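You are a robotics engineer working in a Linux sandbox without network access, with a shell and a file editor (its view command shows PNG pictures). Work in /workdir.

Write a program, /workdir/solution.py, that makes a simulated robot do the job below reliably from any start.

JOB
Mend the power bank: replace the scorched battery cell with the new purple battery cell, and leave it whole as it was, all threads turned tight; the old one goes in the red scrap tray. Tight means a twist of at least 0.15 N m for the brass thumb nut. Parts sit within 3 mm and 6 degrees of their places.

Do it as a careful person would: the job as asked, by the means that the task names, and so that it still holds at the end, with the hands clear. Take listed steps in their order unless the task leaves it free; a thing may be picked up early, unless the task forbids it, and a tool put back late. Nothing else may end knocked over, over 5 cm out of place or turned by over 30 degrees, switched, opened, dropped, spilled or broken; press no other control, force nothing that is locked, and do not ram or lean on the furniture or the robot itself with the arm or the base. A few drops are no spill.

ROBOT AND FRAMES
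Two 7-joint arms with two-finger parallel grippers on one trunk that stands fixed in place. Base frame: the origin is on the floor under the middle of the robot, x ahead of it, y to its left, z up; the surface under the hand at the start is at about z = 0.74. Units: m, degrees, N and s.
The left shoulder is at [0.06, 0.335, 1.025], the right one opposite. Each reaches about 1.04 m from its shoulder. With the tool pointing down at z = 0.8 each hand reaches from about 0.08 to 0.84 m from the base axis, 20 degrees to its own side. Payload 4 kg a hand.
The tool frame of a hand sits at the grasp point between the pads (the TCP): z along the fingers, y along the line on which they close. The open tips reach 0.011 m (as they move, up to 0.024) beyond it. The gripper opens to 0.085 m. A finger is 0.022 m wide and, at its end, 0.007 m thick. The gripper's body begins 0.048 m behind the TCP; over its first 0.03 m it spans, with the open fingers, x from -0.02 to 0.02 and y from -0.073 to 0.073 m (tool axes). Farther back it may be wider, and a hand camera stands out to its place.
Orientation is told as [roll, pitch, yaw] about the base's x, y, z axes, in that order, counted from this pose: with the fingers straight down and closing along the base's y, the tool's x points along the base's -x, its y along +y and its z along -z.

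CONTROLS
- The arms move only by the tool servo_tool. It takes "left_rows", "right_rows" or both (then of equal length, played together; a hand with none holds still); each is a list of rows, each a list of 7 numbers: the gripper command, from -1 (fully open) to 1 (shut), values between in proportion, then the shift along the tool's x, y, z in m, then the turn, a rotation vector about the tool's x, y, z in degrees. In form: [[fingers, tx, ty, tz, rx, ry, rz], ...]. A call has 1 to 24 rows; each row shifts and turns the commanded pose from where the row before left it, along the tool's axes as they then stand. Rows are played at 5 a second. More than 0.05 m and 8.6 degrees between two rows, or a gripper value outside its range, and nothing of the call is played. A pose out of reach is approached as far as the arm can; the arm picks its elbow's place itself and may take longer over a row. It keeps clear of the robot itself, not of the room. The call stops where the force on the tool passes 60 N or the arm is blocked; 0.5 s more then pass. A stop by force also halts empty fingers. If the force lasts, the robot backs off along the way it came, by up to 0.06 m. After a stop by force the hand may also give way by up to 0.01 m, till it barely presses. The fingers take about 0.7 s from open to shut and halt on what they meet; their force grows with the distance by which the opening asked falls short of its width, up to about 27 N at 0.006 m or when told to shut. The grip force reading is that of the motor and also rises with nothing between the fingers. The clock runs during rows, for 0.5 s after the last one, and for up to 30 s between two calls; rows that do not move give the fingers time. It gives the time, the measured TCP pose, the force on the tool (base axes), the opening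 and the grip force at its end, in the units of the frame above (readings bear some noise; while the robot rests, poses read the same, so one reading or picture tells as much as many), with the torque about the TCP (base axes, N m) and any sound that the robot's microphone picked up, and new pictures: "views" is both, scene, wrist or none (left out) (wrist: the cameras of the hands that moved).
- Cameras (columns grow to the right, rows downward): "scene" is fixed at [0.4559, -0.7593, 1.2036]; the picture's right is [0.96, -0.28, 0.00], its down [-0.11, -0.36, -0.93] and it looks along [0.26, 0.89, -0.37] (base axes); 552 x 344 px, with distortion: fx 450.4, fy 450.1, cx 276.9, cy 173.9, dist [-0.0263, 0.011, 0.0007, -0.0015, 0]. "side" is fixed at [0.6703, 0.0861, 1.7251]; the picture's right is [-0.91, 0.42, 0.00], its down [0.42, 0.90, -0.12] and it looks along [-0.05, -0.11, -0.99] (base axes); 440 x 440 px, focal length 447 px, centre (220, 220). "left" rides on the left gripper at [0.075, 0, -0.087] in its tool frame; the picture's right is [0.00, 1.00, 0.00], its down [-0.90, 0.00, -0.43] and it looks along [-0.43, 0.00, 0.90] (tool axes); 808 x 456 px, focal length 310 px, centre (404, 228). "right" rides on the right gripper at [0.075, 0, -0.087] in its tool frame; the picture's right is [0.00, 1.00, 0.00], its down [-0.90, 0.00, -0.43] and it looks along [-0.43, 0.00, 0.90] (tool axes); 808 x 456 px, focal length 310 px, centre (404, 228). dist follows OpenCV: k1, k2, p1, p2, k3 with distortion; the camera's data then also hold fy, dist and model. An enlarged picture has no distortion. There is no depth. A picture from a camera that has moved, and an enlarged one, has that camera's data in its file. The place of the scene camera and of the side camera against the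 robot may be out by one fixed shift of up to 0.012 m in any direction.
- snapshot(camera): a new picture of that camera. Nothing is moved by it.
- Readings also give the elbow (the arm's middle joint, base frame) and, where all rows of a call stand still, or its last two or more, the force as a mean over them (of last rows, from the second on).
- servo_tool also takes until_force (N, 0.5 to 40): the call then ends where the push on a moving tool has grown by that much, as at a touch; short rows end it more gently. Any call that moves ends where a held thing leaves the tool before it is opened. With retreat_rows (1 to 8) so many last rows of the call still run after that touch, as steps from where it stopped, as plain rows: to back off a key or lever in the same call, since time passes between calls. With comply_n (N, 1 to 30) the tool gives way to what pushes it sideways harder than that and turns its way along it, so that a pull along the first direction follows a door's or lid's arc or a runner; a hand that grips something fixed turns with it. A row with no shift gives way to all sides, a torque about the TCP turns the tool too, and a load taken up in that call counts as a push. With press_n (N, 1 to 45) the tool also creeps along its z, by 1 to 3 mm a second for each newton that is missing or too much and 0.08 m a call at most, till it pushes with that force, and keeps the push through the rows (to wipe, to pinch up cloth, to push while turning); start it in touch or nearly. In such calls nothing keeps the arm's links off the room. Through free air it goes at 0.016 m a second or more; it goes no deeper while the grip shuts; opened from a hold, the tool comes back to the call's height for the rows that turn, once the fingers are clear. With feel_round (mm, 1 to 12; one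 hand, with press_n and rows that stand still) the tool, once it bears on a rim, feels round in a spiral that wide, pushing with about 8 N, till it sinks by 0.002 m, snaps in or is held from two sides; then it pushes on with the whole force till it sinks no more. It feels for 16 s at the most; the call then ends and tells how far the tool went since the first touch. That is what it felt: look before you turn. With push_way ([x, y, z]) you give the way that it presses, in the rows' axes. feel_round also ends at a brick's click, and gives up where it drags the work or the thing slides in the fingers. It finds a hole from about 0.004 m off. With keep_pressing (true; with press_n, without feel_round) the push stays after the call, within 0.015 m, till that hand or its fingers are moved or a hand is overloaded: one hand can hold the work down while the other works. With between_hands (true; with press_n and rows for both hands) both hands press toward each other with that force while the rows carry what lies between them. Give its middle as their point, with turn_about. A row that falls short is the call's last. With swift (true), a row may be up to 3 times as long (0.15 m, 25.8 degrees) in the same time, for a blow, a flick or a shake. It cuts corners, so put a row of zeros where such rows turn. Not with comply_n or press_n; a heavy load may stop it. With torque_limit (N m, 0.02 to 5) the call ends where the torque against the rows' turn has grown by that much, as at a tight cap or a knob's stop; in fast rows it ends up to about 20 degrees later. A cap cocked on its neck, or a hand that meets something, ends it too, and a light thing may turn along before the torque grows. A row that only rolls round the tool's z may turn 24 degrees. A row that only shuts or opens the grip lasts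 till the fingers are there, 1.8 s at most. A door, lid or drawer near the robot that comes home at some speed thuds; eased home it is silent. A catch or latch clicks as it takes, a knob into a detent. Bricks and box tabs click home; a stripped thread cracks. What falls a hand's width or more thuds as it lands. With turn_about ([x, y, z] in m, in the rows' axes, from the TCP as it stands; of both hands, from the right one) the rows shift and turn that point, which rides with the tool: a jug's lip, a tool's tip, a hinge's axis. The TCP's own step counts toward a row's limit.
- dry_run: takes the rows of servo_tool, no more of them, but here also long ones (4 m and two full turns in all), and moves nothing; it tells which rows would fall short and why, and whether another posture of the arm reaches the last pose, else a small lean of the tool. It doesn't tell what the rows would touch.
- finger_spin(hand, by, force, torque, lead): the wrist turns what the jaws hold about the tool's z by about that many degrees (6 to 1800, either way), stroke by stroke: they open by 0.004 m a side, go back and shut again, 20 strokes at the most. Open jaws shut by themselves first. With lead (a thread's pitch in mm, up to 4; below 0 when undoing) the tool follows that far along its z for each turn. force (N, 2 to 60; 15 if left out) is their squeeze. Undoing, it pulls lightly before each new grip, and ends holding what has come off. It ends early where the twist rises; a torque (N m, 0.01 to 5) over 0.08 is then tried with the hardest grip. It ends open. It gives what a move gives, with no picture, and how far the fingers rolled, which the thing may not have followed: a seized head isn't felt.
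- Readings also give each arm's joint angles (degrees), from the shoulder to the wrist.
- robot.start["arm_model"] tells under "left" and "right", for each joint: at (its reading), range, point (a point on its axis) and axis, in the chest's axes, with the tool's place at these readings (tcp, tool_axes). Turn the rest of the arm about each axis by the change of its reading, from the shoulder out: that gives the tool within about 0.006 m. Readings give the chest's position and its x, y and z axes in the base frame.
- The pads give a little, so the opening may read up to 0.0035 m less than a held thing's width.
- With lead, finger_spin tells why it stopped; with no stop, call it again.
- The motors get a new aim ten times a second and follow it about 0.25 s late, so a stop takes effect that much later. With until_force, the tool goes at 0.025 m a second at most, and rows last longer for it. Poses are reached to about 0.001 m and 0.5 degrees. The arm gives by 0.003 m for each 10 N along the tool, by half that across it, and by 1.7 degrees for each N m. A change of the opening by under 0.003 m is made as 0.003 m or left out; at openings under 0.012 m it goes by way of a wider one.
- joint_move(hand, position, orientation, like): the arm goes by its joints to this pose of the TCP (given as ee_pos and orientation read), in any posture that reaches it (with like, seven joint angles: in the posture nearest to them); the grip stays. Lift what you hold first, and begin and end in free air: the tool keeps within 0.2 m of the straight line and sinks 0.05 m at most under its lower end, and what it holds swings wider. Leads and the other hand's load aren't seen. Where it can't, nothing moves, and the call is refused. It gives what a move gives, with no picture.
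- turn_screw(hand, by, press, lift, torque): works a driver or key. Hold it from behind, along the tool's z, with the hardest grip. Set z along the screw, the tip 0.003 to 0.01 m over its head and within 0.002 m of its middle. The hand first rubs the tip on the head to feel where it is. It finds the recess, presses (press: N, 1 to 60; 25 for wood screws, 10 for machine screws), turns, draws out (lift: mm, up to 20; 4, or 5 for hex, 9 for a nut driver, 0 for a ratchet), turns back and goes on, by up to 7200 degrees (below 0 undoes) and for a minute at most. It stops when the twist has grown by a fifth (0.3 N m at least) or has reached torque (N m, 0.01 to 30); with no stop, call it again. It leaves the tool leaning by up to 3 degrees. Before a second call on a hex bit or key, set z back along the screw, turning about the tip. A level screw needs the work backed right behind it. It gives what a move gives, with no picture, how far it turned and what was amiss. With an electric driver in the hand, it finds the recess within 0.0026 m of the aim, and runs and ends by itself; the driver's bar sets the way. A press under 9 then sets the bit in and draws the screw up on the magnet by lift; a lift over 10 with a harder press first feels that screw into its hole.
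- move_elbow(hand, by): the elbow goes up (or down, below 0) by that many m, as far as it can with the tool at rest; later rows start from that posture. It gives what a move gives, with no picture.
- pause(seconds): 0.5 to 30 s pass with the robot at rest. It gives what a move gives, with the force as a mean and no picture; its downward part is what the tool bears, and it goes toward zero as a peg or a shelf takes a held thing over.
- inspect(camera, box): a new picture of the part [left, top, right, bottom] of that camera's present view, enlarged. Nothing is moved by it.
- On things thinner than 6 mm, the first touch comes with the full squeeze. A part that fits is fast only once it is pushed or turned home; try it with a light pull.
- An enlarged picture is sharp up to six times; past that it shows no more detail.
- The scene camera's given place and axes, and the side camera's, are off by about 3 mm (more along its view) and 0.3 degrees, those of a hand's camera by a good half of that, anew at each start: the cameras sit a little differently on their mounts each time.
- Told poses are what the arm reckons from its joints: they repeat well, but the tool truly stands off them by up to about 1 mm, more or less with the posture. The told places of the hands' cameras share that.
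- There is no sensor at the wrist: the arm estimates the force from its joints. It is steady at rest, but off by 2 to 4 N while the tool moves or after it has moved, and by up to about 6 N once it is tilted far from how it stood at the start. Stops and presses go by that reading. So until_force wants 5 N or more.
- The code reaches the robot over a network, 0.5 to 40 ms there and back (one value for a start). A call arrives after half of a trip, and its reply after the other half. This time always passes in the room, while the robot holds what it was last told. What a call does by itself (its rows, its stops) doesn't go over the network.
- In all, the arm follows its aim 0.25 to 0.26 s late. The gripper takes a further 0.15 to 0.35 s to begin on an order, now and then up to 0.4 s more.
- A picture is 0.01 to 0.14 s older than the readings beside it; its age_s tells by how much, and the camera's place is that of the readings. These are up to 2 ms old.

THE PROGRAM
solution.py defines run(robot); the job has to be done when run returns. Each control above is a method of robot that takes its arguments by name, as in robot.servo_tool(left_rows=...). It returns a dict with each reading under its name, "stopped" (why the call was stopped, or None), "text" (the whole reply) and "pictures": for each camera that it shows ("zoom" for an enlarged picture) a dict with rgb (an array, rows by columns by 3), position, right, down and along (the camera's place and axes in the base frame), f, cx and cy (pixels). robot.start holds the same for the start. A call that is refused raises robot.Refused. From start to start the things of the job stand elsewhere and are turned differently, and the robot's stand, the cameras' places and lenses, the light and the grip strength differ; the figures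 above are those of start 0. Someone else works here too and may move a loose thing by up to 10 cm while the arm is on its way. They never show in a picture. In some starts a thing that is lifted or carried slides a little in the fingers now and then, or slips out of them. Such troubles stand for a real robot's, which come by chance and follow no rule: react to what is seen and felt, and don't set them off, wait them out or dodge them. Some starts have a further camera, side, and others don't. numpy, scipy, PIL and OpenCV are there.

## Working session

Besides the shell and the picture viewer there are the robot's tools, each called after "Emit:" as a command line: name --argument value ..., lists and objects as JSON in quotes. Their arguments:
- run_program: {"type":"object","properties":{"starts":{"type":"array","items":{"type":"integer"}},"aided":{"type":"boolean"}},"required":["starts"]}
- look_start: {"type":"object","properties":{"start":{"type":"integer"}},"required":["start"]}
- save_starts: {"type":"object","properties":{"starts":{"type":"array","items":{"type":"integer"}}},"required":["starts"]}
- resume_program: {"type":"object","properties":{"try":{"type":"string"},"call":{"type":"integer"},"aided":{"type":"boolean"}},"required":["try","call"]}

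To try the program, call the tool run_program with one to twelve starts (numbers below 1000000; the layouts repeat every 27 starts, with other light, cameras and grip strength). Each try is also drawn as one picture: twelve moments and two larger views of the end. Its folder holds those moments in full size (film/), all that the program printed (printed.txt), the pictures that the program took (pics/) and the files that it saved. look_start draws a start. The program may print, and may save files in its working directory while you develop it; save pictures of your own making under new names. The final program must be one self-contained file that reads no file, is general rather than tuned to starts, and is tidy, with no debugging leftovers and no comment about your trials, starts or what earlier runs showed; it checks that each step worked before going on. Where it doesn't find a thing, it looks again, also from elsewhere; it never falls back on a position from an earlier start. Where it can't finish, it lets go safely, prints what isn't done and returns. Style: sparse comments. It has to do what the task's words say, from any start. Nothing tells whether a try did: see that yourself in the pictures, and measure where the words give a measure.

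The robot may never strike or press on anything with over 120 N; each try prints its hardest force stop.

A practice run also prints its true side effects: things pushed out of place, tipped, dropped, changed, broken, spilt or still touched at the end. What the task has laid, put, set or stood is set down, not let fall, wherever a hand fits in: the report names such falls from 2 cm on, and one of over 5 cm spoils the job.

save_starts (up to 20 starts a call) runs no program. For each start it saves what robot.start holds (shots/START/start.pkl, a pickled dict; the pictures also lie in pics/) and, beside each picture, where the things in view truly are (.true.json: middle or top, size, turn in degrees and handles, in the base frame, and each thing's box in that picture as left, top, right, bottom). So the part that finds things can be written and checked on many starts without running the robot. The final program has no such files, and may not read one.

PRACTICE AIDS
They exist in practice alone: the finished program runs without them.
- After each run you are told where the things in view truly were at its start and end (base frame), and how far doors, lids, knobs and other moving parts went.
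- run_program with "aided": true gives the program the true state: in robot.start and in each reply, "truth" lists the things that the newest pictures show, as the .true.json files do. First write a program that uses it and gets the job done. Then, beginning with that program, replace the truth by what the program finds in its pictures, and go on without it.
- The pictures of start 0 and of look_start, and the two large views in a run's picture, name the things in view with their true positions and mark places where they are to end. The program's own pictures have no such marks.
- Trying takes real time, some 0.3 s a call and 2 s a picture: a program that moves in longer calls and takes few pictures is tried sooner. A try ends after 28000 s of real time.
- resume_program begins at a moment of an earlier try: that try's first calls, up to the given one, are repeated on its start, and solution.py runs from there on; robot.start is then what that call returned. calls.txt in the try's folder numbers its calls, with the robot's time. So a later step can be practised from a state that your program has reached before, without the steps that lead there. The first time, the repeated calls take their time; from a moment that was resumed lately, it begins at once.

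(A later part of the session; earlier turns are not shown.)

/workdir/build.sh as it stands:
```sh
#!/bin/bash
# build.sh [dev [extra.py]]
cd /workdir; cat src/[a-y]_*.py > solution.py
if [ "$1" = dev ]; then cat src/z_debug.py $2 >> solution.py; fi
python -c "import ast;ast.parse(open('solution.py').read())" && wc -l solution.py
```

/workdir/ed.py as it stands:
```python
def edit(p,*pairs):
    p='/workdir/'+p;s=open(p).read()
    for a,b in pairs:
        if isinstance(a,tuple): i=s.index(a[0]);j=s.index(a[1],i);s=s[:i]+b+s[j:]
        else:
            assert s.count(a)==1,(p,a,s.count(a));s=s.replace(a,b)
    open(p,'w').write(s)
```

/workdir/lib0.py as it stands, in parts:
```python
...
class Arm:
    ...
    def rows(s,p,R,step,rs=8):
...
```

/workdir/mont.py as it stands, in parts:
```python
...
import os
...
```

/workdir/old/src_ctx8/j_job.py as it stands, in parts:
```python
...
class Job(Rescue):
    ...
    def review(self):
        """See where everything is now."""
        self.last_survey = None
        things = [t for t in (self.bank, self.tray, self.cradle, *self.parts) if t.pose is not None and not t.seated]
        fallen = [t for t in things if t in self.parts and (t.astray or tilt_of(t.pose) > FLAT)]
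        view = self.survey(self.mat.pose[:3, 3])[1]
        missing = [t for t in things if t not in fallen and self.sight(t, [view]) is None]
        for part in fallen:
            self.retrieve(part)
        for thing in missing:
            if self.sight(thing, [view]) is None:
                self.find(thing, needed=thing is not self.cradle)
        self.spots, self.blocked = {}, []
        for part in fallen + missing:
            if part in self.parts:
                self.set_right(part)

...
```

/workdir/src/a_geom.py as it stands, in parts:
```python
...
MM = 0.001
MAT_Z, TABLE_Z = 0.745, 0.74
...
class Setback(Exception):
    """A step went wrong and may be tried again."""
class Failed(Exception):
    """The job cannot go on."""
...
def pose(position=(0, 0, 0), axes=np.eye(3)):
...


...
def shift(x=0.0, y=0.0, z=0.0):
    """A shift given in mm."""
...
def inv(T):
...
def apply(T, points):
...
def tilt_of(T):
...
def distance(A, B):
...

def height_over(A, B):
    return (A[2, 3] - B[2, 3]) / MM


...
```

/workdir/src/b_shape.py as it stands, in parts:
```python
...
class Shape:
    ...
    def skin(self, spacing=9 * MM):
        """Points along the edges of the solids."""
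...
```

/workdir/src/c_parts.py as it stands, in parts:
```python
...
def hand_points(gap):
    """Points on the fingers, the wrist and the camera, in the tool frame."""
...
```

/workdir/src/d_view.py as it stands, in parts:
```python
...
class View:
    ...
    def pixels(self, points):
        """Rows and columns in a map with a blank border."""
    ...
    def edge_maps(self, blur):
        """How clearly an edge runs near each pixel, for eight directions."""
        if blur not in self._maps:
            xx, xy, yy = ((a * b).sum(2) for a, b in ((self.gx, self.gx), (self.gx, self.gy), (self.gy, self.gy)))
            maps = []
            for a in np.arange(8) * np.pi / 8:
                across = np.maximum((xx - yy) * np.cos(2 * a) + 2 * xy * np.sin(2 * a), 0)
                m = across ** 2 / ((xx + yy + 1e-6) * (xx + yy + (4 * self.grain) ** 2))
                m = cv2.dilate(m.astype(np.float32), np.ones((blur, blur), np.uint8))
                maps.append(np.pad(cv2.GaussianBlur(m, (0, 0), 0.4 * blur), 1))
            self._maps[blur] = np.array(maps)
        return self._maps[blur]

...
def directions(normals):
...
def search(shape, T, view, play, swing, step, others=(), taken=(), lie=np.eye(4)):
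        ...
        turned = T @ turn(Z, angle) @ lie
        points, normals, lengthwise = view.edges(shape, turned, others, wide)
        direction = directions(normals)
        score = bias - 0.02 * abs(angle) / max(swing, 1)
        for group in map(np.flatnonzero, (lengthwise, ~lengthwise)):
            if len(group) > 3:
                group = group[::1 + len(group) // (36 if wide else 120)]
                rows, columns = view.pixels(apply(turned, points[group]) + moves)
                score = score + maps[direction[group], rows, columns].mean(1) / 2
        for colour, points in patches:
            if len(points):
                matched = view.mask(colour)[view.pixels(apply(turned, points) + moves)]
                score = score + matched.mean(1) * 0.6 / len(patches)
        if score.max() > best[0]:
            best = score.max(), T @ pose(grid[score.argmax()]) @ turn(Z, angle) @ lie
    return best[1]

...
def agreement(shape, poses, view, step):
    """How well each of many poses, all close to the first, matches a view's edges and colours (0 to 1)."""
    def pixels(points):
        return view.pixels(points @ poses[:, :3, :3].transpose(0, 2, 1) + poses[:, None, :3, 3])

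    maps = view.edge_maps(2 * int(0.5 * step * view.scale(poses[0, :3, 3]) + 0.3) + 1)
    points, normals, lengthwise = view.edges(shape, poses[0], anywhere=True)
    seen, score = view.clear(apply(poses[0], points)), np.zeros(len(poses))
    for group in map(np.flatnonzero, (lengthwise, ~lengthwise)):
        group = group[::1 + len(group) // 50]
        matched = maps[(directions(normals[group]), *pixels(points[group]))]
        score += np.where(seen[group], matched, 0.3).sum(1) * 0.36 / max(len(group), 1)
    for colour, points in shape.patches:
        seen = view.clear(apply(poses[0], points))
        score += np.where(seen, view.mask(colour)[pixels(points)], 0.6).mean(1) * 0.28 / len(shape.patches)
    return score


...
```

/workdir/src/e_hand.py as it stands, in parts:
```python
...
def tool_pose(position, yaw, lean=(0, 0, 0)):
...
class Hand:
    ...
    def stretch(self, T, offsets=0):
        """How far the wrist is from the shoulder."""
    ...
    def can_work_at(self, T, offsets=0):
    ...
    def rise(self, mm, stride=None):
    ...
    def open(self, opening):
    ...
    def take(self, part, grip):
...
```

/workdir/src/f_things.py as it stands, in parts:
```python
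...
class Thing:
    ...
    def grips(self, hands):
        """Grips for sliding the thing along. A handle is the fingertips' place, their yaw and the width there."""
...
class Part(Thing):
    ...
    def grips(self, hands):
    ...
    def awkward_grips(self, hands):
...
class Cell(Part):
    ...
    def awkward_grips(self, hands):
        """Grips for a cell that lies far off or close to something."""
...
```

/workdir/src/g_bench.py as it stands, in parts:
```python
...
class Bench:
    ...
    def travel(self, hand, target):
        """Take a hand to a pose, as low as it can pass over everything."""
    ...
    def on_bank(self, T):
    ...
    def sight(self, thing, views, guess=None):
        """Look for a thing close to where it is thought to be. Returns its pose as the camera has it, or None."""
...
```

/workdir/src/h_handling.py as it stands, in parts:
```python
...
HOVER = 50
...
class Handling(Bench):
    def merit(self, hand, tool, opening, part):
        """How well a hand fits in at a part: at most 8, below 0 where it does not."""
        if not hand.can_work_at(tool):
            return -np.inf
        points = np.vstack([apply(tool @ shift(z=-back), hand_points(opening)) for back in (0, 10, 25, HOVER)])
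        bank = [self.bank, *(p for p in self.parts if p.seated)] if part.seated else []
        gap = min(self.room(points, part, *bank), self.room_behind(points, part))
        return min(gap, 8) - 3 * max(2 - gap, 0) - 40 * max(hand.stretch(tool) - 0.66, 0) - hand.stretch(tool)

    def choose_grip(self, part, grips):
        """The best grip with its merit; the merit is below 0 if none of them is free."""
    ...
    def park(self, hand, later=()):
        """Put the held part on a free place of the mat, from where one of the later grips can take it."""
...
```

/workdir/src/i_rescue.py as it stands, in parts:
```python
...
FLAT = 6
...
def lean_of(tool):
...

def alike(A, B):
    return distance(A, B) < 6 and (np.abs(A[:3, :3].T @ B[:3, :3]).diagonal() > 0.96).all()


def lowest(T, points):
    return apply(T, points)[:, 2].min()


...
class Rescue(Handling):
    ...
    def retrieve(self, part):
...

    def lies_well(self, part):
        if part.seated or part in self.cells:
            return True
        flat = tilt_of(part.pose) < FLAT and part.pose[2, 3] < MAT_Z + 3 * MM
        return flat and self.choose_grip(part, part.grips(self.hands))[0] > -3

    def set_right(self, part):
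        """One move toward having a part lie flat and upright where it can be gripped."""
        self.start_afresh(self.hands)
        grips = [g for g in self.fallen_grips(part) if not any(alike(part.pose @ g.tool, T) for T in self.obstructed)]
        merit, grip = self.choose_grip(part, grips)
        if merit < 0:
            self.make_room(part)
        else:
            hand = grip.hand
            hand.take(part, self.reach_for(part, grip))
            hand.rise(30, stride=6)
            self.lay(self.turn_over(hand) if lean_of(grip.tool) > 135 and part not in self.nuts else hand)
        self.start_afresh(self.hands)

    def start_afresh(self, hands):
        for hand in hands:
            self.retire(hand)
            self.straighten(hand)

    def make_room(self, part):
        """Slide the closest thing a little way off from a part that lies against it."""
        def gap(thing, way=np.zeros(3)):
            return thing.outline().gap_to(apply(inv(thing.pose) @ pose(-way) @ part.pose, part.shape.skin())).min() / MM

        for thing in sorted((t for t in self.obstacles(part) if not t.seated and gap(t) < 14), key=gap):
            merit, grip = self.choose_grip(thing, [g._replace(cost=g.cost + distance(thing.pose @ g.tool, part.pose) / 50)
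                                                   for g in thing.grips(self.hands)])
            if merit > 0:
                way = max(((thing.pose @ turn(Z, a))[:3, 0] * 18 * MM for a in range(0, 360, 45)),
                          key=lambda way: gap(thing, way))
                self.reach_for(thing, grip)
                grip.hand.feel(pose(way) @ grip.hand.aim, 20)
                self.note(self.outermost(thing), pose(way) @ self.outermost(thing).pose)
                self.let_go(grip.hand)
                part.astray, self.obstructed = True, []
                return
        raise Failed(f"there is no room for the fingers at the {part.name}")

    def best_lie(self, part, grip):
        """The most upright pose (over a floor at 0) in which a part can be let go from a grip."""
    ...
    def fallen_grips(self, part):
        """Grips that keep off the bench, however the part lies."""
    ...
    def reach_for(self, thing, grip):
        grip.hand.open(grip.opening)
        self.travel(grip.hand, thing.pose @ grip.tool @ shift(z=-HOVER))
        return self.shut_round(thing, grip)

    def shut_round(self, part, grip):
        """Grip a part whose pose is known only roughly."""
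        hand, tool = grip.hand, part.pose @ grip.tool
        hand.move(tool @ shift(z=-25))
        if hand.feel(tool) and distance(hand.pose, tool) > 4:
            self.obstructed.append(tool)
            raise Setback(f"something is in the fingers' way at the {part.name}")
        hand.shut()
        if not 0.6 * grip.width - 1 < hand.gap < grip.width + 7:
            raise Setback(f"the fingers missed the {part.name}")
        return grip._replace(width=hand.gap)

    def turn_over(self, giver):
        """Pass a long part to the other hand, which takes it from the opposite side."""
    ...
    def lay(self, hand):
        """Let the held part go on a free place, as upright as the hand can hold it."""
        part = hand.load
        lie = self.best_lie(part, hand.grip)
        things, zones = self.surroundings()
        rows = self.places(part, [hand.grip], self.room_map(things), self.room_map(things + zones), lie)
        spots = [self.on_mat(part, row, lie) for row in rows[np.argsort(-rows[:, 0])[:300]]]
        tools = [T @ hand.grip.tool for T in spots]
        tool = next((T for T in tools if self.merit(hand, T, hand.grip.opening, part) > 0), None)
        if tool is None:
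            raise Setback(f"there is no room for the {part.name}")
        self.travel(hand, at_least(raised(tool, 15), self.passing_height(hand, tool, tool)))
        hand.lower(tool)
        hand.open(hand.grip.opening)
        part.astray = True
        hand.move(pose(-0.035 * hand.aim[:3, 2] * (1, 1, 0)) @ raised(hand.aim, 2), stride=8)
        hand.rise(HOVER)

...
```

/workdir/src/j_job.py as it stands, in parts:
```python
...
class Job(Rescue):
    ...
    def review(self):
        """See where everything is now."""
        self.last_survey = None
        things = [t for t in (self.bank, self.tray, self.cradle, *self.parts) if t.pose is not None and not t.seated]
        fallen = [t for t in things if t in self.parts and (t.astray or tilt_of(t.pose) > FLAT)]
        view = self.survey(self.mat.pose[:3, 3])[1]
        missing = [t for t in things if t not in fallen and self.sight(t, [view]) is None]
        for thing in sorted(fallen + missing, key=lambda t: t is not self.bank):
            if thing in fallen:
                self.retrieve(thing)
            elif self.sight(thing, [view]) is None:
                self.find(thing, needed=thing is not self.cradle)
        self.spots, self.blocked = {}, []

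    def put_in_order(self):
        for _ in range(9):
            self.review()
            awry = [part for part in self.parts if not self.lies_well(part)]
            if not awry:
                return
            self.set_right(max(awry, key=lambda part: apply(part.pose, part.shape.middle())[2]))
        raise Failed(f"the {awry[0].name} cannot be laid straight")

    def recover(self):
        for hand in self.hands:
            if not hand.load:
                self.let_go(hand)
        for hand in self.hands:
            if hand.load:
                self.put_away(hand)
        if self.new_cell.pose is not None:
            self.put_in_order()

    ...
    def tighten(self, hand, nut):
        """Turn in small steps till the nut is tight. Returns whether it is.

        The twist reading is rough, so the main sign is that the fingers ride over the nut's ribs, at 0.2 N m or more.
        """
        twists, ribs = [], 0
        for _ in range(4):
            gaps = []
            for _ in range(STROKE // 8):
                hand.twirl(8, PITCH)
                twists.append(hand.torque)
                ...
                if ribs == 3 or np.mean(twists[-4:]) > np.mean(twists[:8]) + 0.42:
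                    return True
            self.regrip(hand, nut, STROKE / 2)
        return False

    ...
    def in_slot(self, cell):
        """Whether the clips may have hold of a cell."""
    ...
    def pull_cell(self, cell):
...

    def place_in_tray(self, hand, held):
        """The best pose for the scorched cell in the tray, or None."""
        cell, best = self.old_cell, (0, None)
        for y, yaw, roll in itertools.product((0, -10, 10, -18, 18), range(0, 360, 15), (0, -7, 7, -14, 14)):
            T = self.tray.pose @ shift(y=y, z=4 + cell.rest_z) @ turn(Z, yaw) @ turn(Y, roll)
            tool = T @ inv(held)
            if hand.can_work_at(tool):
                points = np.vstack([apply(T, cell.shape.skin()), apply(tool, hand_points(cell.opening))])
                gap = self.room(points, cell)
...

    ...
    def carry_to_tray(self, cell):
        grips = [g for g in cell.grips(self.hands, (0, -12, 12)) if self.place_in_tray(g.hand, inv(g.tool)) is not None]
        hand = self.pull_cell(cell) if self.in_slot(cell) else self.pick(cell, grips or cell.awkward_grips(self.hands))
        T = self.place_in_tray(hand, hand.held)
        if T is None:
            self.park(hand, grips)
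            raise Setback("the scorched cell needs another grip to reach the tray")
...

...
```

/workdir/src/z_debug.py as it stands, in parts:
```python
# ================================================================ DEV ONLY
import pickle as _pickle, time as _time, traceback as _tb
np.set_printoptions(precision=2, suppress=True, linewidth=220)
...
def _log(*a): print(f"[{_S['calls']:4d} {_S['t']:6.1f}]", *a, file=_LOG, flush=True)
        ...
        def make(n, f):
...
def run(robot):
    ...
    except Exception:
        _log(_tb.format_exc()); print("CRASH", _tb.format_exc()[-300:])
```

```bash
cd /workdir; cat > /tmp/e.py <<'E'
from ed import edit
edit('src/d_view.py',
 ('"""How clearly an edge runs near each pixel, for eight directions."""', '"""How clearly (0 to 255) an edge runs near each pixel, for eight directions."""'),
 ("maps.append(np.pad(cv2.GaussianBlur(m, (0, 0), 0.4 * blur), 1))", "maps.append(np.pad(cv2.convertScaleAbs(cv2.GaussianBlur(m, (0, 0), 0.4 * blur), alpha=255), 1))"),
 ("rows, columns].mean(1) / 2", "rows, columns].mean(1) / 255 / 2"),
 ("*pixels(points[group]))]\n", "*pixels(points[group]))] / 255\n"))
edit('src/a_geom.py', ('''def height_over(A, B):''', '''def alike(A, B):
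    return distance(A, B) < 6 and (np.abs(A[:3, :3].T @ B[:3, :3]).diagonal() > 0.96).all()


def height_over(A, B):'''))
edit('src/h_handling.py',
 ('''        points = np.vstack([apply(tool @ shift(z=-back), hand_points(opening)) for back in (0, 10, 25, HOVER)])
''', '''        points = np.vstack([apply(tool @ shift(z=-back), hand_points(opening - closed))
                            for back, closed in ((0, 8), (0, 0), (10, 0), (25, 0), (HOVER, 0))])
'''),
 ('''        return min(gap, 8) - 3 * max(2 - gap, 0) - 40 * max(hand.stretch(tool) - 0.66, 0) - hand.stretch(tool)
''', '''        strain = 40 * max(hand.stretch(tool) - 0.66, 0) + hand.stretch(tool)
        return min(gap, 8) - 3 * max(2 - gap, 0) - strain - 5 * sum(alike(tool, T) for T in self.obstructed)
'''),
 ('''> 3.5:
            raise Setback(f"something is in''', '''> 3.5:
            self.obstructed += [] if part.seated else [tool]
            raise Setback(f"something is in'''))
edit('src/i_rescue.py',
 (('def alike(A, B):', 'def lowest('), ''),
 (("    def lies_well(self, part):", "    def start_afresh("), '''    def lies_flat(self, part):
        return part.seated or part in self.cells or tilt_of(part.pose) < FLAT and part.pose[2, 3] < MAT_Z + 3 * MM

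    def pick(self, part, grips):
        if not self.on_bank(part.pose) and self.choose_grip(part, grips)[0] < -3 and self.set_right(part):
            raise Setback(f"the {part.name} first had to be brought clear")
        return super().pick(part, grips)

    def set_right(self, part):
        """One move toward having a part lie flat, upright and free. Returns whether there was one to make."""
        merit, grip = self.choose_grip(part, [] if part in self.cells else self.fallen_grips(part))
        if merit < 0:
            return self.make_room(part)
        hand = grip.hand
        hand.take(part, self.reach_for(part, grip))
        hand.rise(30, stride=6)
        self.lay(self.turn_over(hand) if lean_of(grip.tool) > 135 and part not in self.nuts else hand)
        self.start_afresh(self.hands)
        return True

'''),
 ('''        """Slide the closest thing a little way off from a part that lies against it."""''',
  '''        """Slide the closest thing a little way off from a part. Returns whether one could be moved."""'''),
 ('''                return
        raise Failed(f"there is no room for the fingers at the {part.name}")
''', '''                return True
        return False
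'''),
 ('''        grip.hand.open(grip.opening)
        self.travel(grip.hand, thing.pose''', '''        self.start_afresh(self.hands)
        grip.hand.open(grip.opening)
        self.travel(grip.hand, thing.pose'''),
 ('''        tools = [T @ hand.grip.tool for T in spots]
''', '''        tools = [T @ hand.grip.tool for T in spots
                 if any(h.can_work_at(tool_pose(T[:3, 3] + 0.04 * Z, 180)) for h in self.hands)]
'''),
 ("rows[np.argsort(-rows[:, 0])[:300]]", "rows[np.argsort(-rows[:, 0])[:3000]]"))
edit('src/j_job.py',
 ('''        for thing in sorted(fallen + missing, key=lambda t: t is not self.bank):
            if thing in fallen:
                self.retrieve(thing)
            elif self.sight(thing, [view]) is None:
''', '''        for part in fallen:
            self.retrieve(part)
        for thing in missing:
            if self.sight(thing, [view]) is None:
'''),
 (("    def put_in_order(self):", "    def recover("), '''    def put_in_order(self):
        for _ in range(9):
            self.review()
            awry = [part for part in self.parts if not self.lies_flat(part)]
            if not awry:
                return
            if not any(self.set_right(part) for part in awry):
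                break
        raise Failed(f"the {awry[0].name} cannot be laid straight")

'''),
 ('''    def place_in_tray(self, hand, held):
        """The best pose for the scorched cell in the tray, or None."""
        cell, best = self.old_cell, (0, None)
''', '''    def place_in_tray(self, grip):
        """The best pose for the scorched cell in the tray, or None."""
        cell, best = self.old_cell, (0, None)
'''),
 ('''            tool = T @ inv(held)
            if hand.can_work_at(tool):
                points = np.vstack([apply(T, cell.shape.skin()), apply(tool, hand_points(cell.opening))])''',
  '''            tool = T @ grip.tool
            if grip.hand.can_work_at(tool):
                points = np.vstack([apply(T, cell.shape.skin()), apply(tool, hand_points(grip.opening))])'''),
 (('''        grips = [g for g in cell.grips(self.hands, (0, -12, 12))''', '''        if T is None:
            self.park(hand, grips)'''), '''        grips = [g for g in cell.grips(self.hands, (0, -12, 12)) if self.place_in_tray(g) is not None]
        if self.in_slot(cell):
            hand = self.pull_cell(cell)
        else:
            hand = self.pick(cell, grips if self.choose_grip(cell, grips)[0] > 0 else cell.awkward_grips(self.hands))
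        T = self.place_in_tray(hand.grip._replace(tool=inv(hand.held)))
'''),
 ('''        T = self.place_in_tray(hand, hand.held)
        if T is None:
            raise Setback("the tray''', '''        T = self.place_in_tray(hand.grip._replace(tool=inv(hand.held)))
        if T is None:
            raise Setback("the tray'''))
E
python /tmp/e.py; ./build.sh; for k in 0 5 7 13 21; do timeout 280 python fake.py $k 2>&1 | grep -E "Setback|Stopped|Done|Error|time|new cell" | cut -c1-130; done
```

```text
2109 solution.py
   grip new cell -41.1 right cost 2.4 yaw/lean 235 [ 19.66  -13.766   0.   ] 28 0.0s
   grip new cell 7.3 right cost 5.0 yaw/lean 238 [ 12.809 -23.893   0.   ] 28 0.3s
   grip new cell 7.3 right cost 5.0 yaw/lean 238 [ 12.809 -23.893   0.   ] 28 0.3s
   grip new cell 7.4 right cost 0.0 yaw/lean 180 [-0. -0.  0.] 28 0.0s
   grip new cell 7.4 right cost 0.0 yaw/lean 180 [-0. -0.  0.] 28 0.0s
   grip new cell 7.4 right cost 0.0 yaw/lean 180 [-0. -0.  0.] 28 0.0s
   time 874 pics 76 max stretch 0.728
   grip new cell 7.4 right cost 0.0 yaw/lean 83 [-0.  0.  0.] 28 0.0s
   grip new cell 7.4 right cost 0.0 yaw/lean 83 [-0.  0.  0.] 28 0.0s
   grip new cell 7.4 right cost 0.0 yaw/lean 83 [-0.  0.  0.] 28 0.0s
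   grip new cell 7.4 right cost 0.0 yaw/lean 83 [-0.  0.  0.] 28 0.0s
   time 860 pics 73 max stretch 0.729
   grip new cell -12.9 right cost 0.0 yaw/lean 187 [ 0. -0.  0.] 28 0.1s
   grip new cell 7.4 right cost 2.0 yaw/lean 97 [-0. -0.  0.] 76 0.2s
   grip new cell 7.4 right cost 2.0 yaw/lean 97 [-0. -0.  0.] 76 0.2s
   grip new cell 7.5 right cost 0.0 yaw/lean 225 [ 0. -0.  0.] 28 0.0s
   grip new cell 7.5 right cost 0.0 yaw/lean 225 [ 0. -0.  0.] 28 0.0s
   grip new cell 7.5 right cost 0.0 yaw/lean 225 [ 0. -0.  0.] 28 0.0s
   time 879 pics 76 max stretch 0.706
   no grip new cell
   grip new cell 1.8 left cost 7.4 yaw/lean 185 [  4.706 -53.795   0.   ] 76 0.2s
   grip new cell 1.8 left cost 7.4 yaw/lean 185 [  4.706 -53.795   0.   ] 76 0.1s
   grip new cell 7.3 left cost 0.6 yaw/lean 135 [-4.243 -4.243  0.   ] 28 0.0s
   grip new cell 7.3 left cost 0.6 yaw/lean 135 [-4.243 -4.243  0.   ] 28 0.0s
   grip new cell 7.3 left cost 0.6 yaw/lean 135 [-4.243 -4.243  0.   ] 28 0.0s
   time 866 pics 76 max stretch 0.711
   grip new cell 7.4 right cost 0.0 yaw/lean 110 [-0. -0.  0.] 28 0.0s
   grip new cell 7.4 right cost 0.0 yaw/lean 110 [-0. -0.  0.] 28 0.0s
   grip new cell 7.4 right cost 0.0 yaw/lean 110 [-0. -0.  0.] 28 0.0s
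   grip new cell 7.4 right cost 0.0 yaw/lean 110 [-0. -0.  0.] 28 0.0s
   time 854 pics 74 max stretch 0.701
```

```bash
cd /workdir && for r in runs/02[58]_start*; do grep -A1 '>> choose_grip new cell' $r/log.txt | grep -oE 'grip -?[0-9.inf]+' | tr '\n' ' ' | sed 's/grip //g'; echo -n " | "; done; echo; cat runs/02[58]_start*/log.txt | grep -A1 -E '>> choose_grip (cover|board|retainer|nut|scorched)' | grep -oE '   grip -?[0-9.inf]+' | awk '{print $2}' | sort -n | head -12 | tr '\n' ' '
```

```text
n n 7.0 n 6.4 n 6.4  | n -18.0 n 6.9 n 4.9 n 4.9  | n 7.4 n 7.4 n 7.4  | n n 4.4 n 7.4 n 7.4  | n -38.8 n 7.1 n n 4.0 n 7.4 n 7.4  | n 7.2 n 7.2 n 7.2  | n 2.7 n 2.7 n 2.7  | n 7.3 n 7.3 n 7.3  | n 5.6 n 5.6 n 5.6  | n 7.4 n 7.4 n 7.4  | n 7.4 n 7.4 n 7.4  | n -1.2 n 7.3 n 7.4 n 7.4  | n 6.9 n 6.9 n 6.9  | n 3.1 n 3.1 n 4.3  | n 7.2 n 7.2 n 7.2  | n -25.8 n 7.5 n 7.6 n 7.6  | 
-11.4 -11.4 -11.3 -11.3 -10.4 -10.4 -10.2 -10.2 -10.2 -10.2 -9.8 -9.8 
```

```bash
cd /workdir && cat runs/02[58]_start*/log.txt | grep -B2 -E '   grip (-[0-9]|[01]\.)' | grep -E ">>" | awk '{$1="";$2="";$3=""; print}' | sed 's/^[^>]*>> //' | paste - - | sort | uniq -c; cat > /tmp/allfake.sh <<'E'
cd /workdir; for k in $(seq $1 2 26); do echo -n "$k: "; timeout 280 python fake.py $k 2>&1 | grep -E "Setback|Stopped|Error|   time|new cell" | awk '/grip new cell/{printf "%s ", $4; next} /no grip/{printf "none "; next} {printf "| %s", $0} END{print ""}' | cut -c1-160; done
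E
(bash /tmp/allfake.sh 0 > /tmp/f0.txt &  bash /tmp/allfake.sh 1 > /tmp/f1.txt; wait); cat /tmp/f0.txt /tmp/f1.txt
```

```text
      3 bring_home new cell	choose_grip new cell
      1 bring_home nut	choose_grip nut
      6 bring_home retainer	choose_grip retainer
      1 choose_grip new cell	
      1 choose_grip nut	bring_home new cell
      1 choose_grip nut	close_on nut
      6 close_on retainer	choose_grip retainer
0: -41.1 7.3 7.3 7.4 7.4 7.4 |    time 874 pics 76 max stretch 0.728
2: 7.2 7.2 7.2 7.2 |    time 853 pics 74 max stretch 0.716
4: -14.4 7.0 7.0 4.8 4.8 4.8 |    time 883 pics 76 max stretch 0.729
6: 7.4 7.4 7.4 7.4 |    time 856 pics 74 max stretch 0.724
8: 2.8 2.8 2.8 2.8 |    time 850 pics 74 max stretch 0.701
10: 7.2 7.2 7.2 7.2 |    time 858 pics 74 max stretch 0.717
12: 7.3 7.3 7.3 7.3 |    time 859 pics 74 max stretch 0.716
14: 5.4 5.4 5.4 5.4 |    time 862 pics 74 max stretch 0.658
16: 7.4 7.4 7.4 7.4 |    time 864 pics 74 max stretch 0.730
18: 7.4 7.4 7.4 7.4 |    time 862 pics 74 max stretch 0.653
20: 6.4 6.4 6.4 6.4 |    time 858 pics 74 max stretch 0.645
22: cell 2.5 2.5 7.4 7.4 7.4 |    time 882 pics 76 max stretch 0.728
24: 3.8 3.8 3.8 3.8 |    time 864 pics 74 max stretch 0.730
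26: 4.7 4.7 4.7 4.7 |    time 861 pics 74 max stretch 0.658
1: cell 7.0 7.0 6.4 6.4 6.4 |    time 882 pics 76 max stretch 0.729
3: 7.4 7.4 7.4 7.4 |    time 865 pics 73 max stretch 0.727
5: 7.4 7.4 7.4 7.4 |    time 860 pics 73 max stretch 0.729
7: -12.9 7.4 7.4 7.5 7.5 7.5 |    time 879 pics 76 max stretch 0.706
9: -20.0 6.8 6.8 7.4 7.4 7.4 |    time 876 pics 76 max stretch 0.724
11: 4.5 4.5 4.5 4.5 |    time 859 pics 73 max stretch 0.725
13: cell 1.8 1.8 7.3 7.3 7.3 |    time 866 pics 76 max stretch 0.711
15: 7.4 7.4 7.4 7.4 |    time 857 pics 74 max stretch 0.709
17: 7.4 7.4 7.4 7.4 |    time 862 pics 74 max stretch 0.722
19: -7.7 7.3 7.3 4.8 4.8 4.8 |    time 881 pics 76 max stretch 0.728
21: 7.4 7.4 7.4 7.4 |    time 854 pics 74 max stretch 0.701
23: cell 7.4 7.4 7.4 7.4 7.4 |    time 874 pics 75 max stretch 0.728
25: 7.2 7.2 7.2 7.2 |    time 860 pics 74 max stretch 0.704
```

```bash
cd /workdir && python - <<'E'
from ed import edit
edit('src/z_debug.py', ('''print("CRASH", _tb.format_exc()[-300:])''', '''print("CRASH", _tb.format_exc()[-300:])
    import resource; _log("PEAK MB", resource.getrusage(resource.RUSAGE_SELF).ru_maxrss // 1024)'''),
 ("import pickle as _pickle,", "import warnings as _w; _w.simplefilter('ignore')\nimport pickle as _pickle,"))
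E
./build.sh dev x_slip.py
```

```text
2279 solution.py
```

Emit:
run_program --starts '[325,327,328,330,331,332,333,334,335]' --aided true

```text
start 325: the program ran to its end; ended at 951 s after 273 calls; force stops 0; side effects: pb board on the floor; picture: runs/038_start325/film.png
truly, at the start (base frame, m): power bank cover middle [0.705, 0.06, 0.766], turned -90.0 degrees; purple battery cell middle [0.834, -0.025, 0.754], turned 144.0 degrees; brass thumb nut middle [0.705, 0.181, 0.79], turned -90.0 degrees; brass thumb nut middle [0.705, -0.061, 0.79], turned -90.0 degrees; red scrap tray inside top [0.725, 0.275, 0.749], turned -77.0 degrees; red scrap tray middle [0.725, 0.275, 0.758], turned -77.0 degrees; cell cradle middle [0.775, -0.14, 0.75], turned -90.0 degrees; power bank middle [0.705, 0.06, 0.77], turned -90.0 degrees; blue work mat middle [0.715, 0.06, 0.742], turned -90.0 degrees
truly, at the end (base frame, m): cell retainer middle [0.704, 0.06, 0.771], turned -90.0 degrees; charge board middle [0.44, 0.223, 0.003], turned 58.0 degrees; power bank cover middle [0.629, -0.029, 0.762], turned -90.0 degrees; purple battery cell middle [0.704, 0.131, 0.758], turned -90.0 degrees; purple battery cell middle [0.834, -0.025, 0.754], turned 144.0 degrees; purple battery cell middle [0.705, -0.011, 0.758], turned -90.0 degrees; brass thumb nut middle [0.789, 0.199, 0.751], turned 106.0 degrees; brass thumb nut middle [0.706, -0.132, 0.751], turned -131.0 degrees; scorched battery cell middle [0.705, 0.06, 0.758], turned -90.0 degrees; red scrap tray inside top [0.725, 0.275, 0.749], turned -77.0 degrees; red scrap tray middle [0.725, 0.275, 0.758], turned -77.0 degrees
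Setback: harness dropped the nut (level)
Setback: the board slipped from the fingers
Stopped: the board is nowhere to be seen. Not done: take the board off; take the retainer off; find the scorched cell; put the scorched cell in the tray; put the new cell in; put the retainer back; put the board back; put the cover back; screw a nut on tight; screw a nut on tight

start 327: the program ran to its end; ended at 1368 s after 699 calls; force stops 0; side effects: none; picture: runs/038_start327/film.png
truly, at the start (base frame, m): power bank cover middle [0.655, 0.06, 0.766], turned -90.0 degrees; purple battery cell middle [0.649, -0.165, 0.754], turned -12.0 degrees; brass thumb nut middle [0.655, 0.181, 0.79], turned -90.0 degrees; brass thumb nut middle [0.655, -0.061, 0.79], turned -90.0 degrees; red scrap tray inside top [0.642, 0.269, 0.749], turned 179.0 degrees; red scrap tray middle [0.642, 0.269, 0.758], turned 179.0 degrees; power bank middle [0.655, 0.06, 0.77], turned -90.0 degrees; cell cradle middle [0.725, -0.14, 0.75], turned -90.0 degrees; blue work mat middle [0.665, 0.06, 0.742], turned -90.0 degrees
truly, at the end (base frame, m): power bank cover middle [0.642, 0.06, 0.766], turned -90.0 degrees; purple battery cell middle [0.642, 0.059, 0.758], turned -90.0 degrees; brass thumb nut middle [0.643, 0.18, 0.79], turned 87.0 degrees; brass thumb nut middle [0.641, -0.062, 0.79], turned -156.0 degrees; scorched battery cell middle [0.647, 0.27, 0.758], turned 179.0 degrees; red scrap tray inside top [0.642, 0.269, 0.749], turned 179.0 degrees; red scrap tray middle [0.642, 0.269, 0.758], turned 179.0 degrees
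Setback: harness dropped the nut (tilt)
Setback: harness dropped the nut (level)
Setback: the nut first had to be brought clear
Setback: the new cell is not where it was
Done: the new cell is in, the bank is shut tight and the scorched cell lies in the tray.

start 328: the program ran to its end; ended at 794 s after 354 calls; force stops 0; side effects: none; picture: runs/038_start328/film.png
truly, at the start (base frame, m): power bank cover middle [0.655, -0.04, 0.766], turned -90.0 degrees; purple battery cell middle [0.786, -0.152, 0.754], turned 77.0 degrees; brass thumb nut middle [0.655, 0.081, 0.79], turned -90.0 degrees; brass thumb nut middle [0.655, -0.161, 0.79], turned -90.0 degrees; red scrap tray inside top [0.737, 0.15, 0.749], turned -90.0 degrees; red scrap tray middle [0.737, 0.15, 0.758], turned -90.0 degrees; power bank middle [0.655, -0.04, 0.77], turned -90.0 degrees; blue work mat middle [0.665, -0.04, 0.742], turned -90.0 degrees
truly, at the end (base frame, m): cell retainer middle [0.611, -0.051, 0.756], turned -92.0 degrees; charge board middle [0.722, -0.055, 0.748], turned -90.0 degrees; power bank cover middle [0.58, 0.039, 0.762], turned -90.0 degrees; purple battery cell middle [0.673, 0.031, 0.758], turned -90.0 degrees; purple battery cell middle [0.673, -0.04, 0.758], turned -90.0 degrees; purple battery cell middle [0.673, -0.111, 0.758], turned -90.0 degrees; brass thumb nut middle [0.653, 0.151, 0.751], turned -83.0 degrees; brass thumb nut middle [0.655, -0.231, 0.751], turned -133.0 degrees; scorched battery cell middle [0.737, 0.149, 0.758], turned -89.0 degrees; red scrap tray inside top [0.737, 0.15, 0.749], turned -90.0 degrees; cell cradle middle [0.725, -0.24, 0.75], turned -90.0 degrees; red scrap tray middle [0.737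, 0.15, 0.758], turned -90.0 degrees
Setback: harness dropped the scorched cell (level)
Setback: harness dropped the retainer (level)
Stopped: the retainer cannot be laid straight. Not done: put the retainer back; put the board back; put the cover back; screw a nut on tight; screw a nut on tight

start 330: the program ran to its end; ended at 1494 s after 600 calls; force stops 0; side effects: none; picture: runs/038_start330/film.png
truly, at the start (base frame, m): power bank cover middle [0.605, 0.06, 0.766], turned -90.0 degrees; purple battery cell middle [0.612, -0.142, 0.754], turned -92.0 degrees; brass thumb nut middle [0.605, 0.181, 0.79], turned -90.0 degrees; brass thumb nut middle [0.605, -0.061, 0.79], turned -90.0 degrees; red scrap tray inside top [0.711, 0.136, 0.749], turned 156.0 degrees; power bank middle [0.605, 0.06, 0.77], turned -90.0 degrees; blue work mat middle [0.615, 0.06, 0.742], turned -90.0 degrees; cell cradle middle [0.675, -0.14, 0.75], turned -90.0 degrees; red scrap tray middle [0.711, 0.136, 0.758], turned 156.0 degrees
truly, at the end (base frame, m): cell retainer middle [0.604, 0.06, 0.771], turned -89.0 degrees; charge board middle [0.881, 0.057, 0.743], turned -103.0 degrees; power bank cover middle [0.518, -0.079, 0.762], turned 90.0 degrees; purple battery cell middle [0.604, 0.131, 0.758], turned -89.0 degrees; purple battery cell middle [0.604, 0.06, 0.758], turned -89.0 degrees; purple battery cell middle [0.605, -0.011, 0.758], turned -89.0 degrees; brass thumb nut middle [0.612, 0.262, 0.751], turned -33.0 degrees; brass thumb nut middle [0.718, -0.058, 0.751], turned -126.0 degrees; scorched battery cell middle [0.707, 0.136, 0.758], turned 111.0 degrees; red scrap tray inside top [0.712, 0.136, 0.749], turned 156.0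 degrees; cell cradle middle [0.675, -0.14, 0.75], turned -90.0 degrees; power bank middle [0.604, 0.06, 0.77], turned -89.0 degrees; red scrap tray middle [0.712, 0.136, 0.758], turned 156.0 degrees
Setback: harness dropped the nut (tilt)
Setback: harness dropped the cover (over)
Setback: harness dropped the board (level)
Setback: harness dropped the scorched cell (level)
Setback: harness dropped the new cell (level)
Stopped: the board is out of reach. Not done: put the board back; put the cover back; screw a nut on tight; screw a nut on tight

start 331: the program ran to its end; ended at 1648 s after 834 calls; force stops 0; side effects: none; picture: runs/038_start331/film.png
truly, at the start (base frame, m): power bank cover middle [0.605, -0.04, 0.766], turned -90.0 degrees; purple battery cell middle [0.592, -0.199, 0.754], turned 7.0 degrees; brass thumb nut middle [0.605, 0.081, 0.79], turned -90.0 degrees; brass thumb nut middle [0.605, -0.161, 0.79], turned -90.0 degrees; red scrap tray inside top [0.709, 0.073, 0.749], turned -61.0 degrees; cell cradle middle [0.675, -0.24, 0.75], turned -90.0 degrees; power bank middle [0.605, -0.04, 0.77], turned -90.0 degrees; blue work mat middle [0.615, -0.04, 0.742], turned -90.0 degrees; red scrap tray middle [0.709, 0.073, 0.758], turned -61.0 degrees
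truly, at the end (base frame, m): power bank cover middle [0.616, -0.044, 0.766], turned -90.0 degrees; purple battery cell middle [0.616, -0.043, 0.758], turned -90.0 degrees; brass thumb nut middle [0.616, 0.078, 0.79], turned 88.0 degrees; brass thumb nut middle [0.616, -0.164, 0.79], turned -55.0 degrees; scorched battery cell middle [0.709, 0.07, 0.758], turned -92.0 degrees; red scrap tray inside top [0.709, 0.073, 0.749], turned -61.0 degrees; cell cradle middle [0.675, -0.24, 0.75], turned -90.0 degrees
Setback: harness dropped the cover (tilt)
Setback: harness dropped the retainer (tilt)
Setback: the retainer first had to be brought clear
Setback: harness dropped the new cell (tilt)
Setback: the new cell first had to be brought clear
Setback: harness dropped the nut (tilt)
Setback: harness dropped the nut (level)
Done: the new cell is in, the bank is shut tight and the scorched cell lies in the tray.

start 332: the program ran to its end; ended at 1920 s after 948 calls; force stops 0; side effects: none; picture: runs/038_start332/film.png
truly, at the start (base frame, m): power bank cover middle [0.555, -0.09, 0.766], turned -90.0 degrees; purple battery cell middle [0.672, -0.317, 0.754], turned -100.0 degrees; brass thumb nut middle [0.555, 0.031, 0.79], turned -90.0 degrees; brass thumb nut middle [0.555, -0.211, 0.79], turned -90.0 degrees; red scrap tray inside top [0.577, 0.117, 0.749], turned -164.0 degrees; red scrap tray middle [0.577, 0.117, 0.758], turned -164.0 degrees; cell cradle middle [0.625, -0.29, 0.75], turned -90.0 degrees; power bank middle [0.555, -0.09, 0.77], turned -90.0 degrees; blue work mat middle [0.565, -0.09, 0.742], turned -90.0 degrees
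truly, at the end (base frame, m): power bank cover middle [0.572, -0.09, 0.766], turned -88.0 degrees; purple battery cell middle [0.572, -0.089, 0.758], turned -89.0 degrees; brass thumb nut middle [0.57, 0.032, 0.79], turned 13.0 degrees; brass thumb nut middle [0.575, -0.21, 0.79], turned 21.0 degrees; scorched battery cell middle [0.614, 0.168, 0.758], turned 160.0 degrees; red scrap tray inside top [0.614, 0.156, 0.749], turned -172.0 degrees; cell cradle middle [0.625, -0.289, 0.75], turned -90.0 degrees; red scrap tray middle [0.614, 0.156, 0.758], turned -172.0 degrees; power bank middle [0.572, -0.089, 0.77], turned -89.0 degrees; blue work mat middle [0.566, -0.089, 0.742], turned -90.0 degrees
Setback: harness dropped the nut (level)
Setback: harness dropped the board (level)
Setback: harness dropped the retainer (level)
Setback: the retainer first had to be brought clear
Setback: harness dropped the cover (tilt)
Setback: harness dropped the nut (tilt)
Done: the new cell is in, the bank is shut tight and the scorched cell lies in the tray.

start 333: the program ran to its end; ended at 1998 s after 962 calls; force stops 0; side effects: none; picture: runs/038_start333/film.png
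truly, at the start (base frame, m): power bank cover middle [0.605, 0.11, 0.766], turned -90.0 degrees; purple battery cell middle [0.736, -0.033, 0.754], turned -86.0 degrees; brass thumb nut middle [0.605, 0.231, 0.79], turned -90.0 degrees; brass thumb nut middle [0.605, -0.011, 0.79], turned -90.0 degrees; red scrap tray inside top [0.687, 0.3, 0.749], turned -90.0 degrees; red scrap tray middle [0.687, 0.3, 0.758], turned -90.0 degrees; power bank middle [0.605, 0.11, 0.77], turned -90.0 degrees; cell cradle middle [0.675, -0.09, 0.75], turned -90.0 degrees; blue work mat middle [0.615, 0.11, 0.742], turned -90.0 degrees
truly, at the end (base frame, m): power bank cover middle [0.584, 0.111, 0.766], turned -91.0 degrees; purple battery cell middle [0.584, 0.111, 0.758], turned -91.0 degrees; brass thumb nut middle [0.586, 0.232, 0.79], turned -126.0 degrees; brass thumb nut middle [0.582, -0.01, 0.79], turned -103.0 degrees; scorched battery cell middle [0.687, 0.303, 0.758], turned -120.0 degrees; red scrap tray inside top [0.687, 0.3, 0.749], turned -90.0 degrees; red scrap tray middle [0.687, 0.3, 0.758], turned -90.0 degrees; power bank middle [0.584, 0.111, 0.77], turned -91.0 degrees; blue work mat middle [0.615, 0.11, 0.742], turned -90.0 degrees
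Setback: harness dropped the nut (tilt)
Setback: harness dropped the cover (level)
Setback: the scorched cell does not lie where it was put
Setback: harness dropped the new cell (level)
Setback: harness dropped the board (tilt)
Setback: the fingers missed the board
Setback: the fingers missed the board
Setback: the board slipped from the fingers
Setback: harness dropped the nut (tilt)
Done: the new cell is in, the bank is shut tight and the scorched cell lies in the tray.

start 334: the program ran to its end; ended at 1804 s after 909 calls; force stops 0; side effects: none; picture: runs/038_start334/film.png
truly, at the start (base frame, m): power bank cover middle [0.655, -0.09, 0.766], turned -90.0 degrees; purple battery cell middle [0.761, -0.186, 0.754], turned 46.0 degrees; brass thumb nut middle [0.655, 0.031, 0.79], turned -90.0 degrees; brass thumb nut middle [0.655, -0.211, 0.79], turned -90.0 degrees; red scrap tray inside top [0.739, 0.064, 0.749], turned -78.0 degrees; cell cradle middle [0.725, -0.29, 0.75], turned -90.0 degrees; red scrap tray middle [0.739, 0.064, 0.758], turned -78.0 degrees; power bank middle [0.655, -0.09, 0.77], turned -90.0 degrees; blue work mat middle [0.665, -0.09, 0.742], turned -90.0 degrees
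truly, at the end (base frame, m): power bank cover middle [0.652, -0.091, 0.766], turned -90.0 degrees; purple battery cell middle [0.652, -0.09, 0.758], turned -90.0 degrees; brass thumb nut middle [0.652, 0.031, 0.79], turned 143.0 degrees; brass thumb nut middle [0.652, -0.211, 0.79], turned 45.0 degrees; scorched battery cell middle [0.763, 0.07, 0.758], turned -76.0 degrees; red scrap tray inside top [0.76, 0.07, 0.749], turned -77.0 degrees; cell cradle middle [0.725, -0.29, 0.75], turned -90.0 degrees; power bank middle [0.652, -0.09, 0.77], turned -90.0 degrees
Setback: harness dropped the nut (tilt)
Setback: harness dropped the nut (tilt)
Setback: harness dropped the scorched cell (tilt)
Setback: the scorched cell first had to be brought clear
Setback: harness dropped the new cell (level)
Setback: the new cell first had to be brought clear
Setback: harness dropped the board (tilt)
Setback: the right hand does not reach its place
Done: the new cell is in, the bank is shut tight and the scorched cell lies in the tray.

start 335: the program ran to its end; ended at 1042 s after 359 calls; force stops 0; side effects: none; picture: runs/038_start335/film.png
truly, at the start (base frame, m): power bank cover middle [0.655, 0.06, 0.766], turned -90.0 degrees; purple battery cell middle [0.776, -0.154, 0.754], turned -109.0 degrees; brass thumb nut middle [0.655, 0.181, 0.79], turned -90.0 degrees; brass thumb nut middle [0.655, -0.061, 0.79], turned -90.0 degrees; red scrap tray inside top [0.759, 0.105, 0.749], turned 62.0 degrees; power bank middle [0.655, 0.06, 0.77], turned -90.0 degrees; blue work mat middle [0.665, 0.06, 0.742], turned -90.0 degrees; red scrap tray middle [0.759, 0.105, 0.758], turned 62.0 degrees; cell cradle middle [0.725, -0.14, 0.75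], turned -90.0 degrees
truly, at the end (base frame, m): cell retainer middle [0.655, 0.059, 0.771], turned -90.0 degrees; charge board middle [0.655, 0.059, 0.777], turned -90.0 degrees; power bank cover middle [0.685, 0.048, 0.782], turned -97.0 degrees; purple battery cell middle [0.655, 0.13, 0.758], turned -90.0 degrees; purple battery cell middle [0.776, -0.154, 0.754], turned -109.0 degrees; purple battery cell middle [0.656, -0.012, 0.758], turned -90.0 degrees; brass thumb nut middle [0.656, 0.251, 0.751], turned -87.0 degrees; brass thumb nut middle [0.719, -0.054, 0.751], turned 48.0 degrees; scorched battery cell middle [0.655, 0.059, 0.758], turned -90.0 degrees; red scrap tray inside top [0.774, 0.106, 0.749], turned 72.0 degrees; cell cradle middle [0.725, -0.14, 0.75], turned -90.0 degrees
truly, parts that move: brown carton right bottom flap turns from 90 (shut) to 0 (open) degrees: -0 at the start, -0 to -0 on the way, -0 at the end; brown carton back bottom flap turns from 90 (shut) to 0 (open) degrees: 0 at the start, 0 to 0 on the way, 0 at the end
Setback: harness dropped the nut (tilt)
Setback: harness dropped the cover (level)
Setback: the fingers missed the cover
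Setback: the fingers missed the cover
Setback: the fingers missed the cover
Setback: the fingers missed the cover
Setback: the fingers missed the cover
Setback: the fingers missed the cover
Setback: the fingers missed the cover
Stopped: too many setbacks. Not done: take the cover off; take the board off; take the retainer off; find the scorched cell; put the scorched cell in the tray; put the new cell in; put the retainer back; put the board back; put the cover back; screw a nut on tight; screw a nut on tight
```

```bash
cd /workdir; grep -h PEAK runs/038*/log.txt | tr '\n' ' '; echo; echo == 328; sed -n '/DROP retainer/,$p' runs/038_start328/log.txt | grep -E 'DROP|LOCATED|>> (make_room|lay|turn_over|shut_round|find|choose_grip)|   grip|!! (shut|set_r|find)' | cut -c1-130 | head -24; echo == 330; sed -n '/DROP board/,$p' runs/038_start330/log.txt | grep -E 'DROP|LOCATED board|>> (make_room|lay|turn_over|shut_round|find)|fit#[0-9]+ board' | cut -c1-130 | head -14; echo == 335;  sed -n '/DROP cover/,$p' runs/038_start335/log.txt | grep -E -A3 'LOCATED|>> shut_round' | grep -E 'LOCATED|grip |servo' | cut -c1-170 | head -10
```

```text
[ 273  950.7] PEAK MB 343 [ 699 1368.4] PEAK MB 350 [ 354  794.4] PEAK MB 312 [ 600 1494.2] PEAK MB 343 [ 834 1647.8] PEAK MB 381 [ 948 1919.6] PEAK MB 380 [ 962 1998.1] PEAK MB 348 [ 909 1803.6] PEAK MB 363 [ 359 1041.8] PEAK MB 349 
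== 328
[ 318  693.0] DROP retainer level [-22.25  -9.78  51.59   0.     0.4    0.31]
[ 331  723.9] LOCATED retainer True  [-45.65 -11.65  10.28   0.15  53.47  -1.83] tilt 53 true 127 err 1
[ 331  723.9] >> choose_grip retainer
[ 331  723.9]    grip -10.3 right [-25.9  -59.02   3.    90.    -0.   102.  ] 17
[ 331  723.9] >> make_room retainer
[ 331  723.9] >> choose_grip cover
[ 331  723.9]    grip -11.1 left [  0.    12.86  37.69 180.     5.    90.  ] 51
[ 331  723.9] >> choose_grip bank
[ 331  723.9]    grip 7.4 right [  -0.   -121.     43.58 -180.      0.    -90.  ] 52
[ 336  742.9] >> shut_round bank
[ 353  783.4] LOCATED retainer True  [-64.32 -10.88   9.63  -0.05  54.43  -2.14] tilt 54 true 127 err 1
[ 353  783.4] >> choose_grip retainer
[ 353  783.4]    grip -11.7 right [-25.9  -59.02   3.    90.    -0.   102.  ] 17
[ 353  783.4] >> make_room retainer
[ 353  783.4] >> choose_grip cover
[ 353  783.4]    grip -11.9 left [  0.    12.    36.82 180.     0.    90.  ] 51
== 330
[ 298  779.6] DROP board level [ 34.51 -22.08  35.33  -0.2   -0.1    3.55]
[ 309  806.9] LOCATED board True  [-117.69   58.     12.29 -178.72  -77.44  178.97] tilt 103 true 0 err 402
[ 314  825.7] >> shut_round board
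[ 318  832.1] >> lay left
[ 357  945.7] LOCATED board True  [-122.    134.68   10.35    3.82  -76.41  176.39] tilt 76 true 0 err 418
[ 362  963.3] >> shut_round board
[ 366  969.8] >> lay left
[ 403 1081.9] LOCATED board False  [-100.96  136.3    39.17    0.3   -47.6   179.88] tilt 48 true 0 err 402
[ 403 1081.9] >> find board
[ 406 1094.7] fit#89 board pic [74] play 270 score 0.33 [613.26  94.92 746.74  -0.     0.   179.49] moved [-109.22  101.72    1.74
[ 406 1094.7] fit#90 board pic [74] play 270 score 0.19 [603.29  97.25 776.58   0.     0.07 179.35] moved [-99.26  99.38   2.83   
[ 406 1094.7] fit#91 board pic [74] play 270 score 0.23 [ 603.39   99.9   777.26    0.02    0.02 -177.67] moved [-99.37  96.73   1
[ 406 1094.7] fit#92 board pic [74] play 270 score 0.21 [599.96 100.4  780.32  -0.04   0.01 179.46] moved [-95.93  96.23   1.57  -
[ 408 1123.7] fit#93 board pic [75] play 270 score 0.21 [601.48 102.89 750.09   0.01  -0.01 179.27] moved [ 13.01 -41.92   5.09   
== 335
[ 227  580.0] LOCATED cover True  [13.58 -8.11 26.86 -0.22 33.71 -5.02] tilt 34 true 34 err 1
[ 227  580.0] >> choose_grip cover
[ 227  580.0]    grip 6.9 left [-10.18  30.    42.64 144.     0.    90.  ] 51
[ 233  604.4]    L servo_ 3  [685.1  80.1 836.5] [2.3, -0.1, -94.7] F [-0.5, -0.3, 2.7] gap 51.2 q7 -102.2    
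[ 234  606.6]    L servo_ 8 {'until_force': 6} [686.8  79.7 812.6] [2.3, -0.1, -94.7] F [-0.8, -0.2, 2.7] gap 51.6 q7 -102.0    
[ 235  607.9]    L servo_ 1  [690.1  79.9 828.3] [3.0, -0.5, -94.9] F [-4.7, 1.6, 19.7] gap 0.4 q7 -101.7    
[ 247  651.8] LOCATED cover True  [ 18.24  -9.89  25.6   -6.17  47.01 -11.08] tilt 47 true 47 err 2
[ 247  651.8] >> choose_grip cover
[ 247  651.8]    grip 7.1 left [-27.52 -30.    28.05 126.     0.    90.  ] 46
[ 253  674.8]    L servo_ 3  [667.6  22.  838. ] [6.7, -4.3, -96.9] F [-1.1, 1.0, 2.3] gap 46.4 q7 -102.2    
```

```bash
cd /workdir && A=$(ls runs/038_start328/pics/*.png | grep -v zoom | tail -1); B=$(ls runs/038_start335/pics/*.png | grep -v zoom| tail -1); C=$(ls runs/038_start335/pics/*zoom.png | tail -1); D=$(ls runs/038_start328/pics/*zoom.png | tail -2 | head -1); python mont.py /tmp/m.png 2 700 $A $D $B $C
```

```text
(no output)
```

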